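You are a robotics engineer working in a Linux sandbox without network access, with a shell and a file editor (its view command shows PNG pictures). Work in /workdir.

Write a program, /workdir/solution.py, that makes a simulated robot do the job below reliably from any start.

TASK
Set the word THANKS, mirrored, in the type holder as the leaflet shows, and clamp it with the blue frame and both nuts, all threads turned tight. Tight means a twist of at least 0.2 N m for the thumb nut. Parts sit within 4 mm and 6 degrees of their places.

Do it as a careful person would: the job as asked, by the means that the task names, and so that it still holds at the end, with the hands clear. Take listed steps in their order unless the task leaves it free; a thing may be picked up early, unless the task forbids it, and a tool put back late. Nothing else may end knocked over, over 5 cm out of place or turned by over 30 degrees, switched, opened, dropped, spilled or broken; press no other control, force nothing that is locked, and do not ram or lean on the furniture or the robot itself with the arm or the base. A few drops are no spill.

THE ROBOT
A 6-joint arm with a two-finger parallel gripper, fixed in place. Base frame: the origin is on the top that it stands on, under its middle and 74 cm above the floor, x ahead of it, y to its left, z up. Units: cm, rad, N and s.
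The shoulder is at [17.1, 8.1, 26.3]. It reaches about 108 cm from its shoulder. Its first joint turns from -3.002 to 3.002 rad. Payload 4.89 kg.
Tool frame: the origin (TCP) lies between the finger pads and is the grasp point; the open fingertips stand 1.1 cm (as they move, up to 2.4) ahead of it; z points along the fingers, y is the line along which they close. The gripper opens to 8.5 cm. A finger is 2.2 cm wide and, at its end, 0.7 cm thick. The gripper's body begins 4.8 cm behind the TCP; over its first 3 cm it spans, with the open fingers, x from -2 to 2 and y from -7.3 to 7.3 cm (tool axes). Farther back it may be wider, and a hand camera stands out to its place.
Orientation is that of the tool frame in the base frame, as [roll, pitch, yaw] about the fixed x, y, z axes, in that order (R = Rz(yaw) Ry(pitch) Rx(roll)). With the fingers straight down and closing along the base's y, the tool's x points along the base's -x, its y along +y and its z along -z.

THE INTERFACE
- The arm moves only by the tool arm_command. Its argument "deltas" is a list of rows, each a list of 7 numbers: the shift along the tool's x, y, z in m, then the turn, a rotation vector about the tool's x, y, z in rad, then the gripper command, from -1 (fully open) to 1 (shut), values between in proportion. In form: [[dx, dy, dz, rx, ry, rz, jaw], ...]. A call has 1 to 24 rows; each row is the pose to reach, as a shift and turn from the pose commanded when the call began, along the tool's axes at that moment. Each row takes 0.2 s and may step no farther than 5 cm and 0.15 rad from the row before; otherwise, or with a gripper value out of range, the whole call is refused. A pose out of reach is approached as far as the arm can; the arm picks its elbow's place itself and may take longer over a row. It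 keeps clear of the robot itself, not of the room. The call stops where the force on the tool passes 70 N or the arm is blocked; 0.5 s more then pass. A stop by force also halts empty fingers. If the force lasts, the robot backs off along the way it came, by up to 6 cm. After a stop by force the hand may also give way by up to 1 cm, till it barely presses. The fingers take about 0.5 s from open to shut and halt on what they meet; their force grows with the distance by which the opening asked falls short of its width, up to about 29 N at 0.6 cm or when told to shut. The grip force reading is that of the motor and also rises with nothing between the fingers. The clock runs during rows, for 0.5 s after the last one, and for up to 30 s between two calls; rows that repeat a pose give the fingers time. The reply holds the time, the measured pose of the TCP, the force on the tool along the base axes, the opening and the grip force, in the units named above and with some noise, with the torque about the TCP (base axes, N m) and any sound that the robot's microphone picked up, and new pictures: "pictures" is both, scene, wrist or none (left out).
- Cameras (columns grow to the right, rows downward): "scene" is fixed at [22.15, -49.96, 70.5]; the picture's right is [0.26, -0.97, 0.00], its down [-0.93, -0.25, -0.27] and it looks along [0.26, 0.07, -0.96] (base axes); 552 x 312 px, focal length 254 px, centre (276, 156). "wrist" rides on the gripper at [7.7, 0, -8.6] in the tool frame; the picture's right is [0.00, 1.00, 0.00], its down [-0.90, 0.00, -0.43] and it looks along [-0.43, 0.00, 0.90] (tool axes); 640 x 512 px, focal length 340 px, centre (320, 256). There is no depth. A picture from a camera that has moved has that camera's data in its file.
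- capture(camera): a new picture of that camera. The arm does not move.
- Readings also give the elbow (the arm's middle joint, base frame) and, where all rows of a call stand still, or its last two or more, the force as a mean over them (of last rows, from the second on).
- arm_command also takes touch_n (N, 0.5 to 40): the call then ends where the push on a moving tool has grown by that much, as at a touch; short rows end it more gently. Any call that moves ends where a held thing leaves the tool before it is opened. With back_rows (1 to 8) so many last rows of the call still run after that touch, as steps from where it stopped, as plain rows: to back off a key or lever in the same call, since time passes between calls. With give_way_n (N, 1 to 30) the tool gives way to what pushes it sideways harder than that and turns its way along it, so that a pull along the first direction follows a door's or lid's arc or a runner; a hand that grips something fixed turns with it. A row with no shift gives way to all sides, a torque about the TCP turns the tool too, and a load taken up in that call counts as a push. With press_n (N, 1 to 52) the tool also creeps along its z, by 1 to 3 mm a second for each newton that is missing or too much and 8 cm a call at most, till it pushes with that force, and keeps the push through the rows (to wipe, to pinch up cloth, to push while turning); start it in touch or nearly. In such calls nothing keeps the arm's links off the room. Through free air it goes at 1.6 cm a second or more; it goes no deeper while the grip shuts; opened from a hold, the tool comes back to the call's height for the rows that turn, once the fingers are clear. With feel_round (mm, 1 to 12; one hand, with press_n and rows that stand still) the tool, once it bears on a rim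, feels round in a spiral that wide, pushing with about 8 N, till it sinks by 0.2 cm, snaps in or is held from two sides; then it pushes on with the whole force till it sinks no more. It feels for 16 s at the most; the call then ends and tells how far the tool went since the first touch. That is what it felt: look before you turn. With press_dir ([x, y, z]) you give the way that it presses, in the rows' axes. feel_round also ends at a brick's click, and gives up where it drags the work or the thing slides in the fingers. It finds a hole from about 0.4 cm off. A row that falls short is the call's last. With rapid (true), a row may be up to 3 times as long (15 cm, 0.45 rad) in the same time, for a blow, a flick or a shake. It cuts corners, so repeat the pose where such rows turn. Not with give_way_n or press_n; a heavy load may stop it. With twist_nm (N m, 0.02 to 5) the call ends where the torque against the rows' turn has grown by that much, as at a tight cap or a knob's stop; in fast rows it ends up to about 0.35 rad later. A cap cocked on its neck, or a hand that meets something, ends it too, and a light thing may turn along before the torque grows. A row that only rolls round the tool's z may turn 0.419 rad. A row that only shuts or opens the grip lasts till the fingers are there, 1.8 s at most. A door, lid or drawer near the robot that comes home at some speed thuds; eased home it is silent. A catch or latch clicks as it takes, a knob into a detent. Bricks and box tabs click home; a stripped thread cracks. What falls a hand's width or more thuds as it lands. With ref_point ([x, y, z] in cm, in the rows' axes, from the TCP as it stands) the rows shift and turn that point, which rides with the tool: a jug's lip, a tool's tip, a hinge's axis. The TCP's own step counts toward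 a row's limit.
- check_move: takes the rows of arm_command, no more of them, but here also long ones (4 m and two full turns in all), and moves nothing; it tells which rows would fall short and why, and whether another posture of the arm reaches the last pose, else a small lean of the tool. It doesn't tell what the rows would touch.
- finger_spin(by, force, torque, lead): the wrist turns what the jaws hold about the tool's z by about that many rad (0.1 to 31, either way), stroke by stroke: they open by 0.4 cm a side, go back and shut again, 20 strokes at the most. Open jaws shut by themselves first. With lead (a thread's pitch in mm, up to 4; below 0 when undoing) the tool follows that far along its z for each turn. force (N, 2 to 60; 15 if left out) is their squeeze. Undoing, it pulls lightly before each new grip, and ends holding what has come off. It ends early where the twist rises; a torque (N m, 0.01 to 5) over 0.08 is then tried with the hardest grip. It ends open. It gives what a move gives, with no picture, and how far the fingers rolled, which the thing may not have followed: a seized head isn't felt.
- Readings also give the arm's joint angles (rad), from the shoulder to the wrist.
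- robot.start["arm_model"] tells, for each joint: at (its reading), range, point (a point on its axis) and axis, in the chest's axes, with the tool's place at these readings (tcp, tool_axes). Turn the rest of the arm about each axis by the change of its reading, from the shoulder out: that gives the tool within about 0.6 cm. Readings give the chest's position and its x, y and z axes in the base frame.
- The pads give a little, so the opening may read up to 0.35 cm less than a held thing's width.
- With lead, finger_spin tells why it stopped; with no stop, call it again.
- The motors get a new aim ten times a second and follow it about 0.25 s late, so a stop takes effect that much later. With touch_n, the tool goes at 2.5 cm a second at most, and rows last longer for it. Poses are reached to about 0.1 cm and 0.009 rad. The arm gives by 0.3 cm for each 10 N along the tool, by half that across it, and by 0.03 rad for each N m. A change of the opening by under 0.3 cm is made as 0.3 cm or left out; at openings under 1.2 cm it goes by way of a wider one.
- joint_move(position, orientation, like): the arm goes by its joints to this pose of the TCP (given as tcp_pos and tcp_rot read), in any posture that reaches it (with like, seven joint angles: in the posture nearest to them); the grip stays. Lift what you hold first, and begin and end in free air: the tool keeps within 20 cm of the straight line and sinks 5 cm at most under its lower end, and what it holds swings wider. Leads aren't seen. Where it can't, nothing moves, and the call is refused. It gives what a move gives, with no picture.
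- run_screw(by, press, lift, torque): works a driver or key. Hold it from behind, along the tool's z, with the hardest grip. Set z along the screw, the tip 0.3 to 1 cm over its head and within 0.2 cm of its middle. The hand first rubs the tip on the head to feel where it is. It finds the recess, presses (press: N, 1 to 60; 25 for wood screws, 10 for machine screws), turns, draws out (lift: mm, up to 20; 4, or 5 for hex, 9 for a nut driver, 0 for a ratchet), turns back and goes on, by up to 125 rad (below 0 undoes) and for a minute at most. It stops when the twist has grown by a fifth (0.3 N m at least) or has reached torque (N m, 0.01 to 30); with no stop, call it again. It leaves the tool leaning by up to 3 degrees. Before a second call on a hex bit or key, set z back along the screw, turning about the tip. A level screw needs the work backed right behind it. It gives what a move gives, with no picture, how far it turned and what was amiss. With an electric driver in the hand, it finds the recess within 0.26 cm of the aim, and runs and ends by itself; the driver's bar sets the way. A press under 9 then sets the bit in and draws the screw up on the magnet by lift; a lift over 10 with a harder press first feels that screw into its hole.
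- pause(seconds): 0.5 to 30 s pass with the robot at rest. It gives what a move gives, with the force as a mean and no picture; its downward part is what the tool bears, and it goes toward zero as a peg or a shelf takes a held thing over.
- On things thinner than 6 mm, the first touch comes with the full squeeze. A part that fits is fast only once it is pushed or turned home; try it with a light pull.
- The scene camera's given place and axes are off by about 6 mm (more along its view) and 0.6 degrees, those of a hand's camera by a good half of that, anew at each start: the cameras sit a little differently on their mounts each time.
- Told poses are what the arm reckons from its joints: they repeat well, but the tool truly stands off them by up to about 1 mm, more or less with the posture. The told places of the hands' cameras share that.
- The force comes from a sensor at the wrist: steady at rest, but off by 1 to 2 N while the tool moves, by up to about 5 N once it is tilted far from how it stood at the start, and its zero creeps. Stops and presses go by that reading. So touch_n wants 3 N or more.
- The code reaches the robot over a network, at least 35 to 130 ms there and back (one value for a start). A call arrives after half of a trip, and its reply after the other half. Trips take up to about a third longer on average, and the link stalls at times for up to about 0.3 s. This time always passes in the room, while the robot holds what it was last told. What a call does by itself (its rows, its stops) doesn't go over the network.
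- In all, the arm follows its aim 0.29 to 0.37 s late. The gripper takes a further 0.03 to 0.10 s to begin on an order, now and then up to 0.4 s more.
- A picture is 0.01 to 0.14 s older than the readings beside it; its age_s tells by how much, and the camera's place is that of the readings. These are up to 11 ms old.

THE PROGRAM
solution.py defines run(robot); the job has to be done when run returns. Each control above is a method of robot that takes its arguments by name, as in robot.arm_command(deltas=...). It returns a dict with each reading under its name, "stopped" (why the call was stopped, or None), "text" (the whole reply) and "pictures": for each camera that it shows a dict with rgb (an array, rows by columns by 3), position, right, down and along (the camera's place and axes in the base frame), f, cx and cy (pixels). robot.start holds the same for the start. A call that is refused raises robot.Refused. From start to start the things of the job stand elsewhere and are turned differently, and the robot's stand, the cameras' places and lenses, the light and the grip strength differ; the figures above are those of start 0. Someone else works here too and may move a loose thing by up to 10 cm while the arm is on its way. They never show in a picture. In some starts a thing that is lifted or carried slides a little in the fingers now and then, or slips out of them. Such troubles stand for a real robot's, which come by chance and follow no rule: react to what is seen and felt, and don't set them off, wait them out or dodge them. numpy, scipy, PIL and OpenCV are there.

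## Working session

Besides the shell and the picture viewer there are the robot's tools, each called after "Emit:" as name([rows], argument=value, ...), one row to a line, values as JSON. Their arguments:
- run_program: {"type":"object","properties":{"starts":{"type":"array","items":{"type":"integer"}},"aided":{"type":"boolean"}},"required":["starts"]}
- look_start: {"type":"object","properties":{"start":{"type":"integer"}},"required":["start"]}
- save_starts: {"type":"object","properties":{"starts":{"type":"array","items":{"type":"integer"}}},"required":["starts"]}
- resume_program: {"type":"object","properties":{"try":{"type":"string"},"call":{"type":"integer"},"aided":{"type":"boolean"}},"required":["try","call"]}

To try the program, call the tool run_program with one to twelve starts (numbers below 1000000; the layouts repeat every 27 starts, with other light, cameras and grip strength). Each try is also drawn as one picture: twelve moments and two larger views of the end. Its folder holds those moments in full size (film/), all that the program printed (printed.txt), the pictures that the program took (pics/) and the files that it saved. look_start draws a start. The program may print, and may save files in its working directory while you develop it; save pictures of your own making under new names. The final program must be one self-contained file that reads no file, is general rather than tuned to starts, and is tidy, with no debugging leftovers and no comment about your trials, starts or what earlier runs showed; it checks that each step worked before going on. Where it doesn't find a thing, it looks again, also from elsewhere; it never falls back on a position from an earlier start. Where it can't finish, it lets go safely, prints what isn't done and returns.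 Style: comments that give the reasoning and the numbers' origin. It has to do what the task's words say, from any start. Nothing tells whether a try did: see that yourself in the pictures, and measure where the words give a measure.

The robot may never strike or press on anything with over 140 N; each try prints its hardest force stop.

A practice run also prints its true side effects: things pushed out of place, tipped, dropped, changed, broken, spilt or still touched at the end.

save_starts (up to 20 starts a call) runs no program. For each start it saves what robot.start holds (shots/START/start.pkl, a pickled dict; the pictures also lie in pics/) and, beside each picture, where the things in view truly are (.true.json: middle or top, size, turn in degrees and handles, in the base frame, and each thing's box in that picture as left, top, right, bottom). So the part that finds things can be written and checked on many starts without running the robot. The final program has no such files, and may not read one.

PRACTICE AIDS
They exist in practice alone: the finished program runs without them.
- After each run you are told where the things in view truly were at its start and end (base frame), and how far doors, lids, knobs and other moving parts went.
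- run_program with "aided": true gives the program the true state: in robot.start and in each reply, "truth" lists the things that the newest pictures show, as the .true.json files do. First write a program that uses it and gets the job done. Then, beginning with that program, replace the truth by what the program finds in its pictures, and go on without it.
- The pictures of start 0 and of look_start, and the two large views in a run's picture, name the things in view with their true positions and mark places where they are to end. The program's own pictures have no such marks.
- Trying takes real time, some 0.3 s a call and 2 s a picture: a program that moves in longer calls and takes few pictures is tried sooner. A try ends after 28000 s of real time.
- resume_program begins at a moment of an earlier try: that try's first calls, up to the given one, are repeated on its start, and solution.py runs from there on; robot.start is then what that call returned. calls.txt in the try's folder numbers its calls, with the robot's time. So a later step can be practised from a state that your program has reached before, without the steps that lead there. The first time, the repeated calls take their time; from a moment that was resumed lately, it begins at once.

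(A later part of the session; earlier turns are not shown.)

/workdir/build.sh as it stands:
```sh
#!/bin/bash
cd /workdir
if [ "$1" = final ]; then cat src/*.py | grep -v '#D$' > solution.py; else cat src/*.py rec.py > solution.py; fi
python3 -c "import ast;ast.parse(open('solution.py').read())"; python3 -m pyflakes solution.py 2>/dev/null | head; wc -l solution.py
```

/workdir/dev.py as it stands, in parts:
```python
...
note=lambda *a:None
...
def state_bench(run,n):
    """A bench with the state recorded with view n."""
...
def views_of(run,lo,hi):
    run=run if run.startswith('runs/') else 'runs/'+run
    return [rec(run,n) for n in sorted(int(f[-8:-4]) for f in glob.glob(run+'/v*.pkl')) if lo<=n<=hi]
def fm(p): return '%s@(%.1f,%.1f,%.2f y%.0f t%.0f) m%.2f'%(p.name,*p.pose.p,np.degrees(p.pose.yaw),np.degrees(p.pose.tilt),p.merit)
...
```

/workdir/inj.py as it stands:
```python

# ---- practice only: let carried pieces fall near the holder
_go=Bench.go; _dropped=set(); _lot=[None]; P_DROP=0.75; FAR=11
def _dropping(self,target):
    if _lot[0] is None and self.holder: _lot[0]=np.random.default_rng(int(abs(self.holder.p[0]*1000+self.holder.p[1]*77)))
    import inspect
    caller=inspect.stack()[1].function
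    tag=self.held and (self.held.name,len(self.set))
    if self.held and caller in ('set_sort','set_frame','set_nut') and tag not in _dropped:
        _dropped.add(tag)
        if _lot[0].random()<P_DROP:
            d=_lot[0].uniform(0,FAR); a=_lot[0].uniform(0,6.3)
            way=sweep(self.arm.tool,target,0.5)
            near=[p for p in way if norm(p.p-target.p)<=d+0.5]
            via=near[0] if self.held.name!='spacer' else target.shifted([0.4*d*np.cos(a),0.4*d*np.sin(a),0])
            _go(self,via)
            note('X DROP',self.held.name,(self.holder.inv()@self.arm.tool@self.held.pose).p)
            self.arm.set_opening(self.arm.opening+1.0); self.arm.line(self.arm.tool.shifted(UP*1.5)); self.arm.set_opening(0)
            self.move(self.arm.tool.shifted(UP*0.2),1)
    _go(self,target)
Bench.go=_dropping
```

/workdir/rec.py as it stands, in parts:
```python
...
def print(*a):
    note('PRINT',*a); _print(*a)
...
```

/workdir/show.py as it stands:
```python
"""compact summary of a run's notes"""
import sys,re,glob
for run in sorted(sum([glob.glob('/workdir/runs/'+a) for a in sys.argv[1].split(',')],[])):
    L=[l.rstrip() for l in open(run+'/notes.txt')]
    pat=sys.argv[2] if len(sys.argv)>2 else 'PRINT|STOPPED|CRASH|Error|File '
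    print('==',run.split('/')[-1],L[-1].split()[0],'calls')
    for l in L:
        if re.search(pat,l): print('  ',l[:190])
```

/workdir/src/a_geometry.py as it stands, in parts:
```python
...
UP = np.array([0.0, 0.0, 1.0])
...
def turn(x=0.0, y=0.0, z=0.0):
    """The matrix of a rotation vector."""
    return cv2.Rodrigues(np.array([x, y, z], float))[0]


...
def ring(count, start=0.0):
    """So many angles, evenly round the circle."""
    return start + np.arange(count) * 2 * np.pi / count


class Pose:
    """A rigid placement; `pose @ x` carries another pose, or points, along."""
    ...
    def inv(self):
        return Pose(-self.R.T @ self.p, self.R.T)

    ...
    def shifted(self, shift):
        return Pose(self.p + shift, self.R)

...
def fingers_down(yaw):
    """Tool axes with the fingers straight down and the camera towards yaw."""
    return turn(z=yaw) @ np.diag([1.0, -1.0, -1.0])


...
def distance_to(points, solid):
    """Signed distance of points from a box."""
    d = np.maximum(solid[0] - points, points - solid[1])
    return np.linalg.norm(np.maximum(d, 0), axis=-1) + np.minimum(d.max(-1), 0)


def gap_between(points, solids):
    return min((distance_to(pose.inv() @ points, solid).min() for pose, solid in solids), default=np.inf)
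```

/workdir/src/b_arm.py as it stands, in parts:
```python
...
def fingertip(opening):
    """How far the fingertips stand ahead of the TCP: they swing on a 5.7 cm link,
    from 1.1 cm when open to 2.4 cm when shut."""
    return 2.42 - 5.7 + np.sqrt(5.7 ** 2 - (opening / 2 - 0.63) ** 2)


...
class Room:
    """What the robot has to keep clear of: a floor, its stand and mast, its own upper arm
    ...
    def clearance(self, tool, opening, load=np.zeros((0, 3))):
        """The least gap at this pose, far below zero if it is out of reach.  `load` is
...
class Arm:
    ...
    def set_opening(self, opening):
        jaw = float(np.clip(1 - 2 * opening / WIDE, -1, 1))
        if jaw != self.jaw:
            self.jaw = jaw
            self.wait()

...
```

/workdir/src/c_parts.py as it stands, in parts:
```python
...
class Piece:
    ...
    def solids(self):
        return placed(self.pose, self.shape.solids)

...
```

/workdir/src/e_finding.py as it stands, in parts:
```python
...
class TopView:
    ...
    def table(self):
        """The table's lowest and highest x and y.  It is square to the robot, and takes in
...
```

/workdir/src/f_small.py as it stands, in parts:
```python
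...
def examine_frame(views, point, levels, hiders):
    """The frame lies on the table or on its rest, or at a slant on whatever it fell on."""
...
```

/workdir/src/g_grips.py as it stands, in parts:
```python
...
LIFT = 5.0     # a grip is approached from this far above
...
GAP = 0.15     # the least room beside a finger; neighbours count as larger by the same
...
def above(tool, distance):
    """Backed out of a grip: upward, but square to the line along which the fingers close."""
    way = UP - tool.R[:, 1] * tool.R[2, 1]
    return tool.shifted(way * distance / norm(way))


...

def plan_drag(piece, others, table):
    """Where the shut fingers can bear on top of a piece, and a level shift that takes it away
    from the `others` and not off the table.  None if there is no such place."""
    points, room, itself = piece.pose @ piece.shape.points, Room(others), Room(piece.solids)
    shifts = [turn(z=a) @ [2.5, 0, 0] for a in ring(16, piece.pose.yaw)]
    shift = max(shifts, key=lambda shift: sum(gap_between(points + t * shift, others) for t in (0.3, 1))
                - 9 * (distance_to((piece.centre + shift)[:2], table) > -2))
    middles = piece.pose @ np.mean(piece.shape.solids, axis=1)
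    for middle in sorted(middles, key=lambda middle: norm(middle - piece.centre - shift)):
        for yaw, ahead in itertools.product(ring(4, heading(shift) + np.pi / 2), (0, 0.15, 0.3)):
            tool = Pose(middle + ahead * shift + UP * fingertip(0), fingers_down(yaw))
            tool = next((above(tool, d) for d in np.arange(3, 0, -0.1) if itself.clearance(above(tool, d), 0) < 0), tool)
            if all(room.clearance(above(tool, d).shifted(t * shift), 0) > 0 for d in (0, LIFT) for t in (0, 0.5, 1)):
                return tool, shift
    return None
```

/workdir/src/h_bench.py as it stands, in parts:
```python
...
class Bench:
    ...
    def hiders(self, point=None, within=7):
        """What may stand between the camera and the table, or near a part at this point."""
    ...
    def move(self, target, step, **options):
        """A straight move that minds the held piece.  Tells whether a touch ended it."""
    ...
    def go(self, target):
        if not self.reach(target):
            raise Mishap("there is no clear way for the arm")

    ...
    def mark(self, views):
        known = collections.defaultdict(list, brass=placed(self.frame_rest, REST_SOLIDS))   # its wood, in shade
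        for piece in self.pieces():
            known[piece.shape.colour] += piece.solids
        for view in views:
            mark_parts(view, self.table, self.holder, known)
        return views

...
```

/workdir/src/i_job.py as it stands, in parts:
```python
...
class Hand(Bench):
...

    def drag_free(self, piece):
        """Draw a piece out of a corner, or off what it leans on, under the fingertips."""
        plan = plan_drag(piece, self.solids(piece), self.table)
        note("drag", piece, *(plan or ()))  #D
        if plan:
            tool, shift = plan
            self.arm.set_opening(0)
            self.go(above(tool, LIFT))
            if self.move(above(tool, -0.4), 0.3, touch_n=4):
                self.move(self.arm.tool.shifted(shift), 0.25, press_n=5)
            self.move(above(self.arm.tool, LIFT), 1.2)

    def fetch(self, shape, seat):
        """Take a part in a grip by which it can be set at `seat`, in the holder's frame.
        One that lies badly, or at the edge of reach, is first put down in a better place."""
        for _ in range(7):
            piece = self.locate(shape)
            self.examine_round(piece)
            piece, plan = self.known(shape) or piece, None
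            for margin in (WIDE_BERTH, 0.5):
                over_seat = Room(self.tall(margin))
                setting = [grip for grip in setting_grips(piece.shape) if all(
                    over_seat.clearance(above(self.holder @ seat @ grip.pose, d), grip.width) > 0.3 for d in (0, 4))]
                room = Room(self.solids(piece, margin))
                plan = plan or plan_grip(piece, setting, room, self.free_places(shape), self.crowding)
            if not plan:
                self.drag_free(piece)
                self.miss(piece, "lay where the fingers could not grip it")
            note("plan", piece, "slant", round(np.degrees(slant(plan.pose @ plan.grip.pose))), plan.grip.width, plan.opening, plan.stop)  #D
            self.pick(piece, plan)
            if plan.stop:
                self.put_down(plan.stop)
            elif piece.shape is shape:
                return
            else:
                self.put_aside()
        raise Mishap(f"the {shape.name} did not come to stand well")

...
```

```bash
cd /workdir; python3 show.py '026_*' 'X |drag|PRINT|STOPPED|gripped|put down|examined blue'
```

```text
== 026_start20 348 calls
   35 gripped False 3.99 4.0
   48 examined blue 0.08 frame@(35.1,-61.5,0.89 y103 t27) m0.84
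   48 X BEFORE frame@(35.1,-61.5,0.89 y103 t27) m0.84 [0.08 -3.33 1.12]
   48 drag frame@(35.1,-61.5,0.89 y103 t27) m0.84 (36.6,-61.1,3.06 y148 t180) [1.33 2.12 0.00]
   53 X force [-0.3, -0.8, 0.0]
   61 examined blue 0.08 frame@(35.1,-61.5,0.86 y103 t26) m0.83
   61 X AFTER frame@(35.1,-61.5,0.86 y103 t26) m0.83 [0.08 -3.30 1.09]
   71 gripped False 0.84 0.86
   77 put down [0.02 0.05 -0.10 -0.11 -0.22 0.23]
   87 examined blue 2.0 frame@(40.6,-40.4,1.21 y159 t1) m0.86
   87 X BAR frame@(40.6,-40.4,1.21 y159 t1) m0.86
   113 gripped False 2.2 2.2
   130 X BEFORE K@(27.7,-60.6,0.50 y103 t21) m0.81 [2.59 4.21 1.58]
   130 drag K@(27.7,-60.6,0.50 y103 t21) m0.81 (27.3,-60.7,5.26 y-100 t180) [-2.46 0.42 0.00]
   135 X force [-0.1, -0.8, 0.1]
   151 X AFTER letter@(25.9,-61.0,1.53 y-82 t103) m0.79 [2.68 6.76 1.28]
   170 gripped False 2.2 2.2
   193 X BEFORE letter@(37.6,-64.0,1.57 y102 t103) m0.76 [-3.00 -6.26 1.31]
   193 drag letter@(37.6,-64.0,1.57 y102 t103) m0.76 (38.7,-63.8,5.29 y125 t180) [2.05 1.42 0.00]
   198 X force [-0.8, -1.1, 0.0]
   293 X AFTER letter@(25.9,-61.0,1.53 y-82 t103) m0.79 [2.68 6.76 1.28]
   310 gripped False 2.59 2.58
   329 X BEFORE nut@(28.6,-65.6,0.15 y15 t16) m0.82 [-2.48 4.21 0.78]
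   329 drag nut@(28.6,-65.6,0.15 y15 t16) m0.82 (28.4,-65.6,4.01 y-30 t180) [-1.27 -2.15 0.00]
   335 X force [-0.9, -1.4, -0.9]
   348 X AFTER nut@(28.3,-65.7,0.00 y98 t0) m0.87 [-2.50 4.29 0.66]Traceback (most recent call last):
  File "/workdir/show.py", line 6, in <module>
    print('==',run.split('/')[-1],L[-1].split()[0],'calls')
                                  ~~~~~~~~~~~~~^^^
IndexError: list index out of range
```

```bash
cd /workdir; python3 - <<'E'
s=open('src/g_grips.py').read(); a=s.index('def plan_drag')
s=s[:a]+'''def plan_push(piece, others, table):
    """Start and end of a level stroke with which the shut fingers shove a piece about 2 cm
    away from the `others` and not off the table.  None if there is no way."""
    points, room, itself = piece.pose @ piece.shape.points, Room(others), Room(piece.solids)
    freed = {a: sum(gap_between(points + turn(z=a)[:, 0] * d, others) for d in (1, 2)) for a in ring(16, piece.pose.yaw)}
    for angle in sorted(freed, key=freed.get, reverse=True)[:6]:
        way, aside, _ = turn(z=angle).T
        if freed[angle] < 0 or distance_to((piece.centre + 2 * way)[:2], table) > -2:
            continue
        # Best is a push that is low and through the middle.
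        for point in sorted(points[::2], key=lambda point: abs((point - piece.centre) @ aside) + point[2]):
            for side in (1, -1):
                start = Pose(point - 1.1 * way + UP * (fingertip(0) - 0.3), fingers_down(angle + side * np.pi / 2))
                down = [above(start, d) for d in (0, 0.4, 0.8, 1.4, 2.2, LIFT)]
                stroke = [start.shifted(way * d) for d in (0.8, 1.6, 2.4)]
                if (all(itself.clearance(tool, 0) > GAP for tool in down)
                        and all(room.clearance(tool, 0) > GAP for tool in down + stroke)):
                    return start, stroke[-1]
    return None
'''
open('src/g_grips.py','w').write(s)
s=open('src/i_job.py').read(); a=s.index('    def drag_free'); b=s.index('    def fetch')
s=s[:a]+'''    def push_free(self, piece):
        """Shove a piece out of a corner, or off what it leans on."""
        stroke = plan_push(piece, self.solids(piece), self.table)
        note("push", piece, *[self.holder.inv() @ q for q in stroke or ()])  #D
        if stroke:
            self.arm.set_opening(0)
            self.go(above(stroke[0], LIFT))
            if not self.move(stroke[0], 0.6, touch_n=5):
                self.move(stroke[1], 0.3, touch_n=6)
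            self.move(above(self.arm.tool, LIFT), 1.2)

'''+s[b:]
s=s.replace('self.drag_free(','self.push_free(')
open('src/i_job.py','w').write(s)
E
cat > tmp/e7.py <<'E'
from dev import *
for run,lo,hi,p in (('024_start25',1018,1025,(33.3,-57.9,1.5)),('024_start25',1045,1050,(33.3,-57.9,1.5)),('024_start20',619,625,(36,-55,1.5))):
    V=views_of(run,lo,hi); b=state_bench(run,int(V[0].name[-8:-4])); b.mark(V); p=np.array(p); r=examine_frame(V,p,[0,.8],b.hiders(p,20))
    t=time.time(); st=plan_push(r,b.solids(r),b.table); print(fm(r),'push',st and [(b.holder.inv()@q).p.round(2) for q in st],time.time()-t)
E
python3 tmp/e7.py
```

```text
frame@(33.3,-57.9,0.94 y-2 t28) m0.88 push [array([ 8.38, -0.26,  3.96]), array([ 8.38, -2.66,  3.96])] 0.2688562870025635
frame@(33.3,-57.9,0.87 y-2 t27) m0.88 push [array([ 8.3 , -0.44,  4.29]), array([ 8.3 , -2.84,  4.29])] 0.2681241035461426
frame@(36.1,-55.3,0.04 y105 t1) m0.85 push [array([ 5.69, -5.66,  2.56]), array([ 5.77, -8.06,  2.56])] 0.06784653663635254
```

```bash
cd /workdir; ./build.sh; cat inj.py >> solution.py
```

```text
2041 solution.py
```

Emit:
run_program(starts=[25,20,19,21,15,1,3,4], aided=true)

```text
start 25: the program ran to its end; ended at 2736 s after 1525 calls; force stops 0; side effects: none; picture: runs/027_start25/film.png
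truly, at the start (base frame, cm): type holder middle [33.2, -49.5, 1.6], turned -2.0 degrees; brass letter s middle [43.9, -66.0, 1.3], turned -76.0 degrees; brass letter k middle [20.9, -68.2, 1.3], turned -86.0 degrees; brass letter n middle [49.5, -65.3, 1.3], turned 18.0 degrees; brass letter a middle [29.7, -71.1, 2.1], turned -105.0 degrees; brass letter h middle [32.7, -91.9, 1.3], turned -40.0 degrees; brass letter t middle [52.8, -87.5, 1.3], turned 9.0 degrees; steel spacer middle [36.4, -63.9, 1.1], turned -44.0 degrees; clamp frame middle [36.5, -29.3, 1.5], turned -159.0 degrees; thumb nut middle [35.8, -17.9, 0.7], turned -26.0 degrees; thumb nut middle [15.4, -35.8, 0.7], turned -126.0 degrees; frame rest middle [36.5, -29.3, 0.6], turned -159.0 degrees; nesting box lid middle [31.5, -1.0, 0.7], turned 92.0 degrees
truly, at the end (base frame, cm): type holder middle [33.2, -49.5, 1.6], turned -2.0 degrees; brass letter s middle [27.5, -54.6, 2.1], turned 177.0 degrees; brass letter k middle [29.3, -54.6, 2.1], turned -2.0 degrees; brass letter n middle [31.3, -54.7, 2.1], turned 178.0 degrees; brass letter a middle [33.4, -54.8, 2.1], turned -2.0 degrees; brass letter h middle [35.5, -54.8, 2.1], turned -2.0 degrees; brass letter t middle [37.4, -54.9, 2.1], turned -2.0 degrees; steel spacer middle [38.9, -55.0, 1.9], turned 178.0 degrees; clamp frame middle [36.5, -30.0, 1.5], turned -170.0 degrees; thumb nut middle [15.4, -35.8, 0.7], turned -126.0 degrees; leaflet middle [2.3, -61.5, 13.3], turned 96.0 degrees; brass letter l middle [29.1, -80.5, 2.1], turned 90.0 degrees; frame rest middle [36.5, -29.3, 0.6], turned -159.0 degrees; type board middle [35.5, -80.5, 0.6], turned 90.0 degrees; brass letter e middle [41.9, -80.5, 2.1], turned 90.0 degrees
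Trying again: the S slipped out of the fingers.
Trying again: the N slipped out of the fingers.
Trying again: the A slipped out of the fingers.
Trying again: the H slipped out of the fingers.
Trying again: the T slipped out of the fingers.
Trying again: the spacer slipped out of the fingers.
Trying again: the frame slipped out of the fingers.
Trying again: the frame did not go over the letters.
Trying again: the frame slipped out of the fingers.
Trying again: the frame did not go over the letters.
Trying again: the frame slipped out of the fingers.
Trying again: the frame did not go over the letters.
Trying again: the frame did not go over the letters.
Trying again: the frame slipped out of the fingers.
Trying again: the frame did not go over the letters.
Trying again: the frame did not go over the letters.
Stopped, because the frame did not go over the letters.  Not done: laying the frame on, screwing on the nut by the S, screwing on the nut by the spacer, tightening the nuts.

start 20: the program ran to its end; ended at 1229 s after 582 calls; force stops 0; side effects: type h is still touched; picture: runs/027_start20/film.png
truly, at the start (base frame, cm): type holder middle [26.9, -63.5, 1.6], turned 103.0 degrees; brass letter s middle [36.8, -86.4, 2.1], turned -162.0 degrees; brass letter k middle [30.4, -87.4, 2.1], turned 20.0 degrees; brass letter n middle [44.6, -74.1, 1.3], turned 24.0 degrees; brass letter a middle [49.7, -80.1, 1.3], turned -93.0 degrees; brass letter h middle [49.6, -92.4, 1.3], turned 79.0 degrees; brass letter t middle [50.2, -61.1, 1.3], turned 46.0 degrees; steel spacer middle [41.4, -83.6, 1.9], turned -128.0 degrees; clamp frame middle [40.6, -40.3, 1.5], turned 159.0 degrees; thumb nut middle [42.1, -28.5, 0.7], turned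 15.0 degrees; thumb nut middle [47.9, -67.0, 0.7], turned 141.0 degrees; leaflet middle [0.0, -57.7, 13.3], turned 88.0 degrees; frame rest middle [40.6, -40.3, 0.6], turned 159.0 degrees
truly, at the end (base frame, cm): type holder middle [26.9, -63.5, 1.6], turned 103.0 degrees; brass letter s middle [33.3, -67.8, 2.1], turned 103.0 degrees; brass letter k middle [32.9, -66.1, 2.1], turned 103.0 degrees; brass letter n middle [32.4, -64.1, 2.1], turned 103.0 degrees; brass letter a middle [31.9, -62.1, 2.1], turned 103.0 degrees; brass letter h middle [23.6, -44.8, 1.8], turned 91.0 degrees; brass letter t middle [50.2, -61.1, 1.3], turned 46.0 degrees; steel spacer middle [41.4, -83.6, 1.9], turned -128.0 degrees; clamp frame middle [40.6, -40.3, 1.5], turned 159.0 degrees; thumb nut middle [42.1, -28.5, 0.7], turned 15.0 degrees; thumb nut middle [47.9, -67.0, 0.7], turned 141.0 degrees; frame rest middle [40.6, -40.3, 0.6], turned 159.0 degrees; leaflet middle [0.0, -57.7, 13.3], turned 88.0 degrees
Trying again: the S slipped out of the fingers.
Trying again: the K slipped out of the fingers.
Trying again: the N slipped out of the fingers.
Trying again: the A slipped out of the fingers.
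Trying again: the arm could not reach a pose.
Trying again: the arm could not reach a pose.
Trying again: the arm could not reach a pose.
Trying again: the arm could not reach a pose.
Trying again: the arm could not reach a pose.
Trying again: the arm could not reach a pose.
Trying again: the arm could not reach a pose.
Trying again: the arm could not reach a pose.
Trying again: the arm could not reach a pose.
Trying again: the arm could not reach a pose.
Stopped, because the arm could not reach a pose.  Not done: setting the H, setting the T, setting the spacer, laying the frame on, screwing on the nut by the S, screwing on the nut by the spacer, tightening the nuts.
The hand could not be taken away, because the arm could not reach a pose.

start 19: the program ran to its end; ended at 1832 s after 860 calls; force stops 0; side effects: none; picture: runs/027_start19/film.png
truly, at the start (base frame, cm): type holder middle [23.9, -57.0, 1.6], turned 180.0 degrees; brass letter s middle [20.2, -88.4, 2.1], turned 88.0 degrees; brass letter k middle [34.0, -87.9, 2.1], turned -106.0 degrees; brass letter n middle [27.4, -88.4, 2.1], turned 138.0 degrees; brass letter a middle [43.7, -54.1, 1.3], turned -73.0 degrees; brass letter h middle [44.0, -74.7, 1.3], turned -75.0 degrees; brass letter t middle [42.1, -68.5, 1.3], turned -135.0 degrees; steel spacer middle [46.4, -60.7, 1.1], turned 168.0 degrees; clamp frame middle [34.4, -35.3, 1.5], turned -163.0 degrees; thumb nut middle [47.1, -48.0, 0.7], turned 15.0 degrees; thumb nut middle [24.6, -20.5, 0.7], turned 25.0 degrees; leaflet middle [-2.9, -68.3, 13.3], turned 98.0 degrees
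truly, at the end (base frame, cm): type holder middle [23.9, -56.7, 1.6], turned 179.0 degrees; brass letter s middle [29.7, -51.5, 2.0], turned 179.0 degrees; brass letter k middle [28.0, -51.5, 2.0], turned 179.0 degrees; brass letter n middle [25.9, -51.5, 2.0], turned 179.0 degrees; brass letter a middle [23.8, -51.4, 2.0], turned 179.0 degrees; brass letter h middle [21.8, -51.4, 2.0], turned -1.0 degrees; brass letter t middle [19.8, -51.4, 2.0], turned 179.0 degrees; steel spacer middle [18.3, -51.4, 1.8], turned 180.0 degrees; clamp frame middle [24.0, -51.4, 1.7], turned -1.0 degrees; thumb nut middle [34.4, -51.6, 2.6], turned -175.0 degrees; thumb nut middle [13.6, -51.3, 2.6], turned 153.0 degrees; frame rest middle [34.4, -35.3, 0.6], turned -163.0 degrees; brass letter e middle [31.5, -79.4, 2.1], turned 108.0 degrees; leaflet middle [-2.9, -68.3, 13.3], turned 98.0 degrees; type board middle [25.4, -81.4, 0.6], turned 108.0 degrees; brass letter l middle [19.4, -83.4, 2.1], turned 108.0 degrees
Trying again: the S slipped out of the fingers.
Trying again: the K slipped out of the fingers.
Trying again: the N slipped out of the fingers.
Trying again: the A slipped out of the fingers.
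Trying again: the H slipped out of the fingers.
Trying again: the arm could not reach a pose.
Trying again: the arm could not reach a pose.
Trying again: the fingers stand out beside the H.
Trying again: the frame slipped out of the fingers.
THANKS is set and clamped, and both nuts are tight.

start 21: the program ran to its end; ended at 1682 s after 861 calls; force stops 0; side effects: none; picture: runs/027_start21/film.png
truly, at the start (base frame, cm): type holder middle [21.7, -55.3, 1.6], turned 88.0 degrees; brass letter s middle [47.8, -73.4, 1.3], turned -59.0 degrees; brass letter k middle [39.1, -60.1, 1.3], turned -61.0 degrees; brass letter n middle [45.1, -63.0, 1.3], turned -109.0 degrees; brass letter a middle [34.7, -92.9, 1.3], turned -54.0 degrees; brass letter h middle [27.4, -71.7, 2.1], turned -98.0 degrees; brass letter t middle [39.7, -51.3, 1.3], turned 54.0 degrees; steel spacer middle [29.6, -81.3, 1.9], turned -29.0 degrees; clamp frame middle [32.8, -32.6, 1.5], turned -170.0 degrees; thumb nut middle [36.8, -45.0, 0.7], turned -51.0 degrees; thumb nut middle [33.8, -20.9, 0.7], turned 86.0 degrees; leaflet middle [-4.2, -66.4, 13.3], turned 88.0 degrees
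truly, at the end (base frame, cm): type holder middle [21.7, -55.3, 1.6], turned 88.0 degrees; brass letter s middle [26.7, -61.2, 2.1], turned -92.0 degrees; brass letter k middle [26.7, -59.5, 2.1], turned 88.0 degrees; brass letter n middle [26.9, -57.4, 2.1], turned -92.0 degrees; brass letter a middle [26.9, -55.3, 2.1], turned 88.0 degrees; brass letter h middle [27.0, -53.3, 2.1], turned -92.0 degrees; brass letter t middle [27.1, -51.3, 2.1], turned 88.0 degrees; steel spacer middle [27.1, -49.7, 1.9], turned -92.0 degrees; clamp frame middle [28.7, -54.2, 2.5], turned -91.0 degrees; thumb nut middle [36.8, -45.0, 0.7], turned -51.0 degrees; thumb nut middle [33.8, -20.9, 0.7], turned 86.0 degrees; type board middle [30.5, -80.5, 0.6], turned 90.0 degrees; leaflet middle [-4.2, -66.4, 13.3], turned 88.0 degrees; brass letter e middle [36.9, -80.5, 2.1], turned 90.0 degrees; frame rest middle [32.8, -32.6, 0.6], turned -170.0 degrees
Trying again: the S slipped out of the fingers.
Trying again: the K slipped out of the fingers.
Trying again: the arm could not reach a pose.
Trying again: the arm could not reach a pose.
Trying again: the N slipped out of the fingers.
Trying again: the A slipped out of the fingers.
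Trying again: the H slipped out of the fingers.
Trying again: the spacer slipped out of the fingers.
Trying again: the frame slipped out of the fingers.
Stopped, because the frame was not found.  Not done: laying the frame on, screwing on the nut by the S, screwing on the nut by the spacer, tightening the nuts.

start 15: the program ran to its end; ended at 2262 s after 1071 calls; force stops 0; side effects: none; picture: runs/027_start15/film.png
truly, at the start (base frame, cm): type holder middle [28.6, -53.4, 1.6], turned 92.0 degrees; brass letter s middle [16.7, -50.6, 1.3], turned -19.0 degrees; brass letter k middle [28.9, -80.9, 2.1], turned 1.0 degrees; brass letter n middle [42.2, -87.7, 1.3], turned 104.0 degrees; brass letter a middle [25.4, -74.8, 2.1], turned 170.0 degrees; brass letter h middle [10.7, -78.9, 1.3], turned 161.0 degrees; brass letter t middle [20.5, -83.4, 2.1], turned -89.0 degrees; steel spacer middle [3.2, -80.8, 1.1], turned 169.0 degrees; clamp frame middle [29.1, -34.2, 1.5], turned -173.0 degrees; thumb nut middle [40.7, -20.8, 0.7], turned 71.0 degrees; thumb nut middle [41.1, -59.4, 0.7], turned -118.0 degrees; leaflet middle [-6.1, -52.7, 13.3], turned 104.0 degrees; frame rest middle [29.1, -34.2, 0.6], turned -173.0 degrees
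truly, at the end (base frame, cm): type holder middle [28.6, -53.4, 1.6], turned 92.0 degrees; brass letter s middle [34.0, -58.9, 2.0], turned 92.0 degrees; brass letter k middle [34.0, -57.2, 2.0], turned 92.0 degrees; brass letter n middle [33.9, -55.1, 2.0], turned 92.0 degrees; brass letter a middle [33.9, -53.0, 2.0], turned 92.0 degrees; brass letter h middle [33.8, -51.0, 2.0], turned 92.0 degrees; brass letter t middle [33.7, -49.0, 2.0], turned 92.0 degrees; steel spacer middle [33.7, -47.4, 1.8], turned 92.0 degrees; clamp frame middle [33.9, -53.2, 1.7], turned 91.0 degrees; thumb nut middle [34.2, -63.6, 2.6], turned -13.0 degrees; thumb nut middle [33.5, -42.8, 2.6], turned -156.0 degrees; frame rest middle [29.1, -34.2, 0.6], turned -173.0 degrees; type board middle [26.3, -77.5, 0.6], turned 91.0 degrees; brass letter l middle [19.9, -77.5, 2.1], turned 91.0 degrees; leaflet middle [-6.1, -52.7, 13.3], turned 104.0 degrees
Trying again: the S slipped out of the fingers.
Trying again: the K slipped out of the fingers.
Trying again: the N slipped out of the fingers.
Trying again: the A slipped out of the fingers.
Trying again: the T slipped out of the fingers.
Trying again: the frame slipped out of the fingers.
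Trying again: the nut slipped out of the fingers.
Trying again: the nut slipped out of the fingers.
THANKS is set and clamped, and both nuts are tight.

start 1: the program ran to its end; ended at 2575 s after 1165 calls; force stops 0; side effects: none; picture: runs/027_start1/film.png
truly, at the start (base frame, cm): type holder middle [22.5, -60.9, 1.6], turned 87.0 degrees; brass letter s middle [29.5, -78.5, 2.1], turned -156.0 degrees; brass letter k middle [43.6, -67.2, 1.3], turned 129.0 degrees; brass letter n middle [46.3, -87.8, 1.3], turned 63.0 degrees; brass letter a middle [35.8, -49.6, 1.3], turned -24.0 degrees; brass letter h middle [14.8, -84.0, 1.3], turned -14.0 degrees; brass letter t middle [40.8, -60.1, 1.3], turned -59.0 degrees; steel spacer middle [34.8, -97.6, 1.1], turned 33.0 degrees; clamp frame middle [35.9, -38.4, 1.5], turned -180.0 degrees; thumb nut middle [17.6, -43.3, 0.7], turned 120.0 degrees; thumb nut middle [47.6, -29.7, 0.7], turned -107.0 degrees; frame rest middle [35.9, -38.4, 0.6], turned -180.0 degrees; nesting box lid middle [26.5, -6.0, 0.7], turned 92.0 degrees
truly, at the end (base frame, cm): type holder middle [22.5, -60.7, 1.6], turned 88.0 degrees; brass letter s middle [27.5, -66.6, 2.0], turned 88.0 degrees; brass letter k middle [27.6, -64.8, 2.0], turned 88.0 degrees; brass letter n middle [27.6, -62.8, 2.0], turned -92.0 degrees; brass letter a middle [27.7, -60.7, 2.0], turned 88.0 degrees; brass letter h middle [27.8, -58.6, 2.0], turned -92.0 degrees; brass letter t middle [27.8, -56.7, 2.0], turned 88.0 degrees; steel spacer middle [27.9, -55.1, 1.8], turned 88.0 degrees; clamp frame middle [27.7, -61.0, 1.7], turned 88.0 degrees; thumb nut middle [28.1, -50.5, 2.6], turned 105.0 degrees; thumb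 nut middle [27.3, -71.3, 2.6], turned -161.0 degrees; frame rest middle [35.9, -38.4, 0.6], turned -180.0 degrees; brass letter e middle [36.9, -85.5, 2.1], turned 90.0 degrees; type board middle [30.5, -85.5, 0.6], turned 90.0 degrees; brass letter l middle [24.1, -85.5, 2.1], turned 90.0 degrees; leaflet middle [-2.4, -53.9, 13.3], turned 101.0 degrees
Trying again: the S slipped out of the fingers.
Trying again: the N slipped out of the fingers.
Trying again: the H slipped out of the fingers.
Trying again: the spacer slipped out of the fingers.
Trying again: the frame slipped out of the fingers.
Trying again: the frame lay where the fingers could not grip it.
Trying again: the frame lay where the fingers could not grip it.
Trying again: the frame lay where the fingers could not grip it.
Trying again: the frame lay where the fingers could not grip it.
Trying again: the frame lay where the fingers could not grip it.
Trying again: the frame lay where the fingers could not grip it.
Trying again: the frame lay where the fingers could not grip it.
Trying again: the nut slipped out of the fingers.
Trying again: the nut is no longer where it was seen.
Trying again: the nut is no longer where it was seen.
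THANKS is set and clamped, and both nuts are tight.

start 3: the program ran to its end; ended at 2673 s after 1249 calls; force stops 0; side effects: none; picture: runs/027_start3/film.png
truly, at the start (base frame, cm): type holder middle [22.5, -54.2, 1.6], turned -61.0 degrees; brass letter s middle [41.5, -70.1, 1.3], turned 143.0 degrees; brass letter k middle [42.4, -79.6, 1.3], turned -77.0 degrees; brass letter n middle [42.8, -85.9, 1.3], turned -85.0 degrees; brass letter a middle [39.5, -65.4, 1.3], turned -67.0 degrees; brass letter h middle [11.1, -89.2, 1.3], turned -73.0 degrees; brass letter t middle [11.1, -84.5, 1.3], turned 91.0 degrees; steel spacer middle [26.2, -93.3, 1.1], turned -5.0 degrees; clamp frame middle [28.5, -31.6, 1.5], turned -162.0 degrees; thumb nut middle [25.1, -11.8, 0.7], turned 28.0 degrees; thumb nut middle [41.2, -43.8, 0.7], turned -131.0 degrees; leaflet middle [-3.4, -65.4, 13.3], turned 93.0 degrees; brass letter l middle [19.1, -80.5, 2.1], turned 90.0 degrees
truly, at the end (base frame, cm): type holder middle [22.6, -54.2, 1.6], turned -61.0 degrees; brass letter s middle [15.2, -51.7, 2.0], turned -61.0 degrees; brass letter k middle [16.1, -53.3, 2.0], turned -61.0 degrees; brass letter n middle [17.0, -55.1, 2.0], turned -61.0 degrees; brass letter a middle [18.1, -56.9, 2.0], turned -61.0 degrees; brass letter h middle [19.1, -58.7, 2.0], turned -61.0 degrees; brass letter t middle [20.0, -60.4, 2.0], turned -61.0 degrees; steel spacer middle [20.8, -61.7, 1.8], turned -61.0 degrees; clamp frame middle [18.0, -56.8, 1.7], turned -61.0 degrees; thumb nut middle [23.0, -65.8, 2.6], turned -63.0 degrees; thumb nut middle [12.9, -47.6, 2.6], turned 8.0 degrees; leaflet middle [-3.4, -65.4, 13.3], turned 93.0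 degrees; frame rest middle [28.5, -31.6, 0.6], turned -162.0 degrees; brass letter l middle [19.1, -80.5, 2.1], turned 90.0 degrees; type board middle [25.5, -80.5, 0.6], turned 90.0 degrees; brass letter e middle [31.9, -80.5, 2.1], turned 90.0 degrees
Trying again: the S slipped out of the fingers.
Trying again: the letter is no longer where it was seen.
Trying again: the K slipped out of the fingers.
Trying again: the N slipped out of the fingers.
Trying again: the A slipped out of the fingers.
Trying again: the H slipped out of the fingers.
Trying again: the arm could not reach a pose.
Trying again: the T slipped out of the fingers.
Trying again: the frame slipped out of the fingers.
Trying again: the nut slipped out of the fingers.
Trying again: the nut slipped out of the fingers.
Trying again: the nut is no longer where it was seen.
THANKS is set and clamped, and both nuts are tight.

start 4: the program ran to its end; ended at 3561 s after 1609 calls; force stops 0; side effects: none; picture: runs/027_start4/film.png
truly, at the start (base frame, cm): type holder middle [35.8, -55.3, 1.6], turned 174.0 degrees; brass letter s middle [47.6, -84.8, 1.3], turned 16.0 degrees; brass letter k middle [5.2, -80.9, 1.3], turned 72.0 degrees; brass letter n middle [10.6, -56.1, 1.3], turned -86.0 degrees; brass letter a middle [18.6, -47.6, 1.3], turned 161.0 degrees; brass letter h middle [14.8, -72.6, 1.3], turned 19.0 degrees; brass letter t middle [31.3, -79.1, 2.1], turned 52.0 degrees; steel spacer middle [18.5, -93.0, 1.1], turned 114.0 degrees; clamp frame middle [24.0, -34.5, 1.5], turned -170.0 degrees; thumb nut middle [43.5, -25.5, 0.7], turned -1.0 degrees; thumb nut middle [40.5, -37.1, 0.7], turned 4.0 degrees; frame rest middle [24.0, -34.5, 0.6], turned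 -170.0 degrees; brass letter l middle [24.7, -77.5, 2.1], turned 89.0 degrees; brass letter e middle [37.5, -77.6, 2.1], turned 89.0 degrees; type board middle [31.1, -77.6, 0.6], turned 89.0 degrees; leaflet middle [-3.5, -56.0, 13.3], turned 89.0 degrees
truly, at the end (base frame, cm): type holder middle [35.8, -55.1, 1.6], turned 174.0 degrees; brass letter s middle [41.9, -50.4, 2.0], turned -6.0 degrees; brass letter k middle [40.2, -50.2, 2.0], turned 174.0 degrees; brass letter n middle [38.1, -50.0, 2.0], turned 174.0 degrees; brass letter a middle [36.0, -49.8, 2.0], turned 174.0 degrees; brass letter h middle [34.0, -49.6, 2.0], turned 175.0 degrees; brass letter t middle [32.1, -49.4, 2.0], turned 174.0 degrees; steel spacer middle [30.6, -49.2, 1.8], turned -5.0 degrees; clamp frame middle [36.2, -49.7, 1.7], turned -6.0 degrees; thumb nut middle [25.9, -48.8, 2.6], turned -22.0 degrees; thumb nut middle [46.6, -50.9, 2.6], turned -51.0 degrees; frame rest middle [24.0, -34.5, 0.6], turned -170.0 degrees; brass letter e middle [37.5, -77.6, 2.1], turned 89.0 degrees; type board middle [31.1, -77.6, 0.6], turned 89.0 degrees; brass letter l middle [24.7, -77.5, 2.1], turned 89.0 degrees; leaflet middle [-3.5, -56.0, 13.3], turned 89.0 degrees
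Trying again: the S slipped out of the fingers.
Trying again: the K slipped out of the fingers.
Trying again: the K slipped out of the fingers.
Trying again: the N slipped out of the fingers.
Trying again: the A slipped out of the fingers.
Trying again: the H slipped out of the fingers.
Trying again: the H slipped out of the fingers.
Trying again: the T slipped out of the fingers.
Trying again: the T slipped out of the fingers.
Trying again: the spacer has shifted in the fingers.
Trying again: the spacer slipped out of the fingers.
Trying again: the spacer slipped out of the fingers.
Trying again: the frame slipped out of the fingers.
Trying again: the frame lay where the fingers could not grip it.
Trying again: the nut slipped out of the fingers.
Trying again: the nut slipped out of the fingers.
Trying again: the nut slipped out of the fingers.
Trying again: the nut is no longer where it was seen.
Trying again: the nut is no longer where it was seen.
Trying again: the nut slipped out of the fingers.
THANKS is set and clamped, and both nuts are tight.
```

```bash
cd /workdir; sed -n '/setting the H/,$p' runs/027_start20/notes.txt | cut -c1-200 | head -16; echo; grep -h -B3 SHORT runs/027_start{19,21,3}/notes.txt | cut -c1-200; echo; sed -n '/laying the frame/,$p' runs/027_start25/notes.txt | grep -v ' holder \|hover' | cut -c1-140 | head -50
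```

```text
527 STEP setting the H 1127.0
527 plan H@(49.7,-92.4,-0.00 y-101 t0) m0.85 slant 37 2.2 3.9000000000000004 (23.6,-44.8,0.00 y-90 t0)
530 hover H 0.95 0.81 [-0.01 -0.10 -0.00 -0.00 -0.00 -0.08]
537 gripped False 2.2 2.2
541 SHORT row 3 (row 3: the arm would meet the robot's body; short by 0.3 cm and 0.0 rad) [23.5, -43.43, 4.12]
541 PRINT Trying again: the arm could not reach a pose.
545 SHORT row 3 (row 3: the arm would meet the robot's body; short by 0.3 cm and 0.0 rad) [23.6, -43.38, 4.15]
545 PRINT Trying again: the arm could not reach a pose.
549 SHORT row 3 (row 3: the arm would meet the robot's body; short by 0.4 cm and 0.0 rad) [23.6, -43.37, 4.03]
549 PRINT Trying again: the arm could not reach a pose.
553 SHORT row 3 (row 3: the arm would meet the robot's body; short by 0.3 cm and 0.0 rad) [23.6, -43.39, 4.01]
553 PRINT Trying again: the arm could not reach a pose.
557 SHORT row 3 (row 3: the arm would meet the robot's body; short by 0.3 cm and 0.0 rad) [23.59, -43.38, 4.13]
557 PRINT Trying again: the arm could not reach a pose.
561 SHORT row 3 (row 3: the arm would meet the robot's body; short by 0.3 cm and 0.0 rad) [23.61, -43.35, 4.06]
561 PRINT Trying again: the arm could not reach a pose.

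441 put down [-0.01 -0.04 -0.02 -0.09 -0.05 -0.32]
443 plan letter@(45.2,-24.0,1.05 y135 t90) m1.00 slant 38 2.2 3.9000000000000004 (17.6,-42.4,0.00 y90 t0)
446 hover letter 0.74 0.74 [0.00 -0.01 -0.00 -0.39 0.00 0.00]
448 SHORT row 5 (row 5: the arm would meet the robot's body; short by 0.5 cm and 0.0 rad) [43.02, -21.85, 3.42]
--
463 put down [0.01 -0.03 -0.03 0.09 -0.29 -0.11]
465 plan letter@(17.6,-42.4,1.05 y90 t90) m1.00 slant 38 2.2 3.9000000000000004 (45.2,-24.0,0.00 y135 t0)
468 hover letter 0.6 0.6 [0.00 -0.06 0.05 -1.70 0.00 -0.00]
470 SHORT row 1 (row 1: the arm would meet the robot's body; short by 0.4 cm and 0.0 rad) [17.52, -39.36, 5.49]
--
174 put down [-0.01 0.00 -0.02 0.04 -0.27 -0.19]
176 plan letter@(18.8,-48.4,0.95 y90 t90) m1.00 slant 38 2.2 3.9000000000000004 (44.8,-22.8,0.00 y135 t0)
179 hover letter 0.66 0.66 [0.00 -0.03 0.05 -2.06 0.00 -0.00]
181 SHORT row 4 (row 4: the arm would meet the robot's body; short by 0.7 cm and 0.0 rad) [18.69, -45.36, 4.13]
--
197 put down [-0.00 0.07 0.01 -0.32 -0.40 -0.07]
199 plan letter@(44.8,-22.8,0.95 y135 t90) m1.00 slant 38 2.2 3.9000000000000004 (18.8,-48.4,0.00 y90 t0)
202 hover letter 0.57 0.57 [0.00 0.15 0.09 0.92 0.00 -0.00]
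204 SHORT row 5 (row 5: the arm would meet the robot's body; short by 0.7 cm and 0.0 rad) [42.51, -20.69, 3.66]
--
573 plan letter@(20.5,-59.7,2.32 y28 t97) m0.80 slant 61 2.2 3.1 (23.2,-44.8,0.00 y-90 t0)
576 hover letter 0.75 0.75 [-0.00 -0.00 0.00 -0.54 0.17 -0.07]
583 gripped False 2.2 2.2
587 SHORT row 9 (row 9: the arm would meet the robot's body; short by 0.7 cm and 0.0 rad) [23.19, -42.38, 4.03]

752 STEP laying the frame on 1475.7
764 examined steel 0.27 nut@(32.6,-34.5,1.48 y111 t103) m0.40
764 plan frame@(36.5,-29.3,1.20 y21 t0) m1.00 slant 0 4.0 5.7 None
774 gripped False 4.0 4.0
776 X DROP frame [0.49 4.27 4.76]
781 PRINT Trying again: the frame slipped out of the fingers.
788 examined blue 0.08 frame@(33.7,-50.6,1.66 y178 t15) m0.86
796 examined brass 0.34 letter@(33.5,-44.0,4.62 y-2 t153) m0.26
796 plan frame@(33.7,-50.6,1.66 y178 t15) m0.86 slant 15 0.86 2.56 (36.5,-29.3,1.20 y-159 t0)
806 gripped False 0.84 0.86
811 put down [-0.01 -0.03 -0.01 -0.01 0.09 0.15]
820 examined blue 2.0 frame@(36.5,-29.2,1.15 y22 t0) m0.90
820 plan frame@(36.5,-29.2,1.15 y22 t0) m0.90 slant 0 4.0 5.7 None
830 gripped False 4.0 4.0
834 held frame 0.77 [0.05 -0.01 -0.27 0.82 -3.05 0.08]
836 held frame 0.87 [0.04 -0.01 -0.29 2.07 -3.03 0.08]
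838 held frame 0.86 [0.03 -0.01 -0.31 3.03 -2.85 0.17]
844 held frame 0.82 [0.05 -0.01 -0.27 2.19 -3.17 0.06]
854 lowered [-0.11 -0.01 1.79] [-1.7, 0.0, -0.6]
857 held frame 0.86 [0.02 -0.00 -0.32 2.54 -2.81 0.16]
867 lowered [0.02 -0.04 1.81] [1.6, 0.3, 0.6]
870 held frame 0.86 [0.02 -0.00 -0.32 2.55 -2.82 0.16]
880 lowered [0.05 -0.00 1.83] [1.4, 0.3, 0.8]
883 held frame 0.85 [0.04 -0.01 -0.30 2.57 -3.01 0.12]
893 lowered [-0.05 0.09 1.84] [1.7, 0.0, 0.7]
896 held frame 0.84 [0.04 -0.01 -0.29 2.21 -3.08 0.09]
906 lowered [0.04 0.03 1.83] [1.3, -0.9, 0.5]
908 PRINT Trying again: the frame did not go over the letters.
910 STOPPED stopped in row 22: the held thing left the tool; the commanded pose is now the measured one [34.56, -35.95, 8.85] 0.0
912 PRINT Trying again: the frame slipped out of the fingers.
924 examined blue 0.08 frame@(38.1,-35.8,0.40 y129 t2) m0.64
938 find leaflet 0.98 0.59 (11.7,-60.8,0.00 y96 t0)
938 find board 0.97 0.83 (35.5,-80.4,-0.00 y180 t0)
944 examined blue 1.0 frame@(38.0,-35.9,0.32 y129 t2) m0.70
944 plan frame@(38.0,-35.9,0.32 y129 t2) m0.70 slant 2 4.0 5.7 None
954 gripped False 4.0 4.0
958 held frame 0.88 [-0.03 -0.00 -0.04 1.59 0.04 -0.03]
964 held frame 0.78 [0.01 -0.01 0.02 1.47 -0.46 -0.16]
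966 held frame 0.74 [0.01 -0.01 0.07 0.87 -0.86 -0.28]
976 lowered [0.03 -0.04 1.93] [0.3, -0.1, 0.9]
979 held frame 0.73 [0.07 -0.03 0.11 0.80 -1.15 -0.29]
981 held frame 0.85 [-0.03 0.00 -0.04 1.88 0.01 -0.05]
991 lowered [0.03 0.00 1.80] [1.3, -0.1, 0.8]
994 held frame 0.87 [-0.04 0.00 -0.05 2.86 0.04 -0.02]
1004 lowered [-0.01 0.00 1.79] [1.6, 0.3, 1.6]
1007 held frame 0.8 [-0.00 -0.00 0.00 2.54 -0.16 -0.10]
1017 lowered [-0.04 0.06 1.83] [1.3, -0.4, 0.8]
1020 held frame 0.8 [0.00 -0.00 0.03 1.12 -0.25 -0.14]
1030 lowered [0.05 -0.01 1.82] [1.6, -0.6, 0.8]
1032 PRINT Trying again: the frame did not go over the letters.
```

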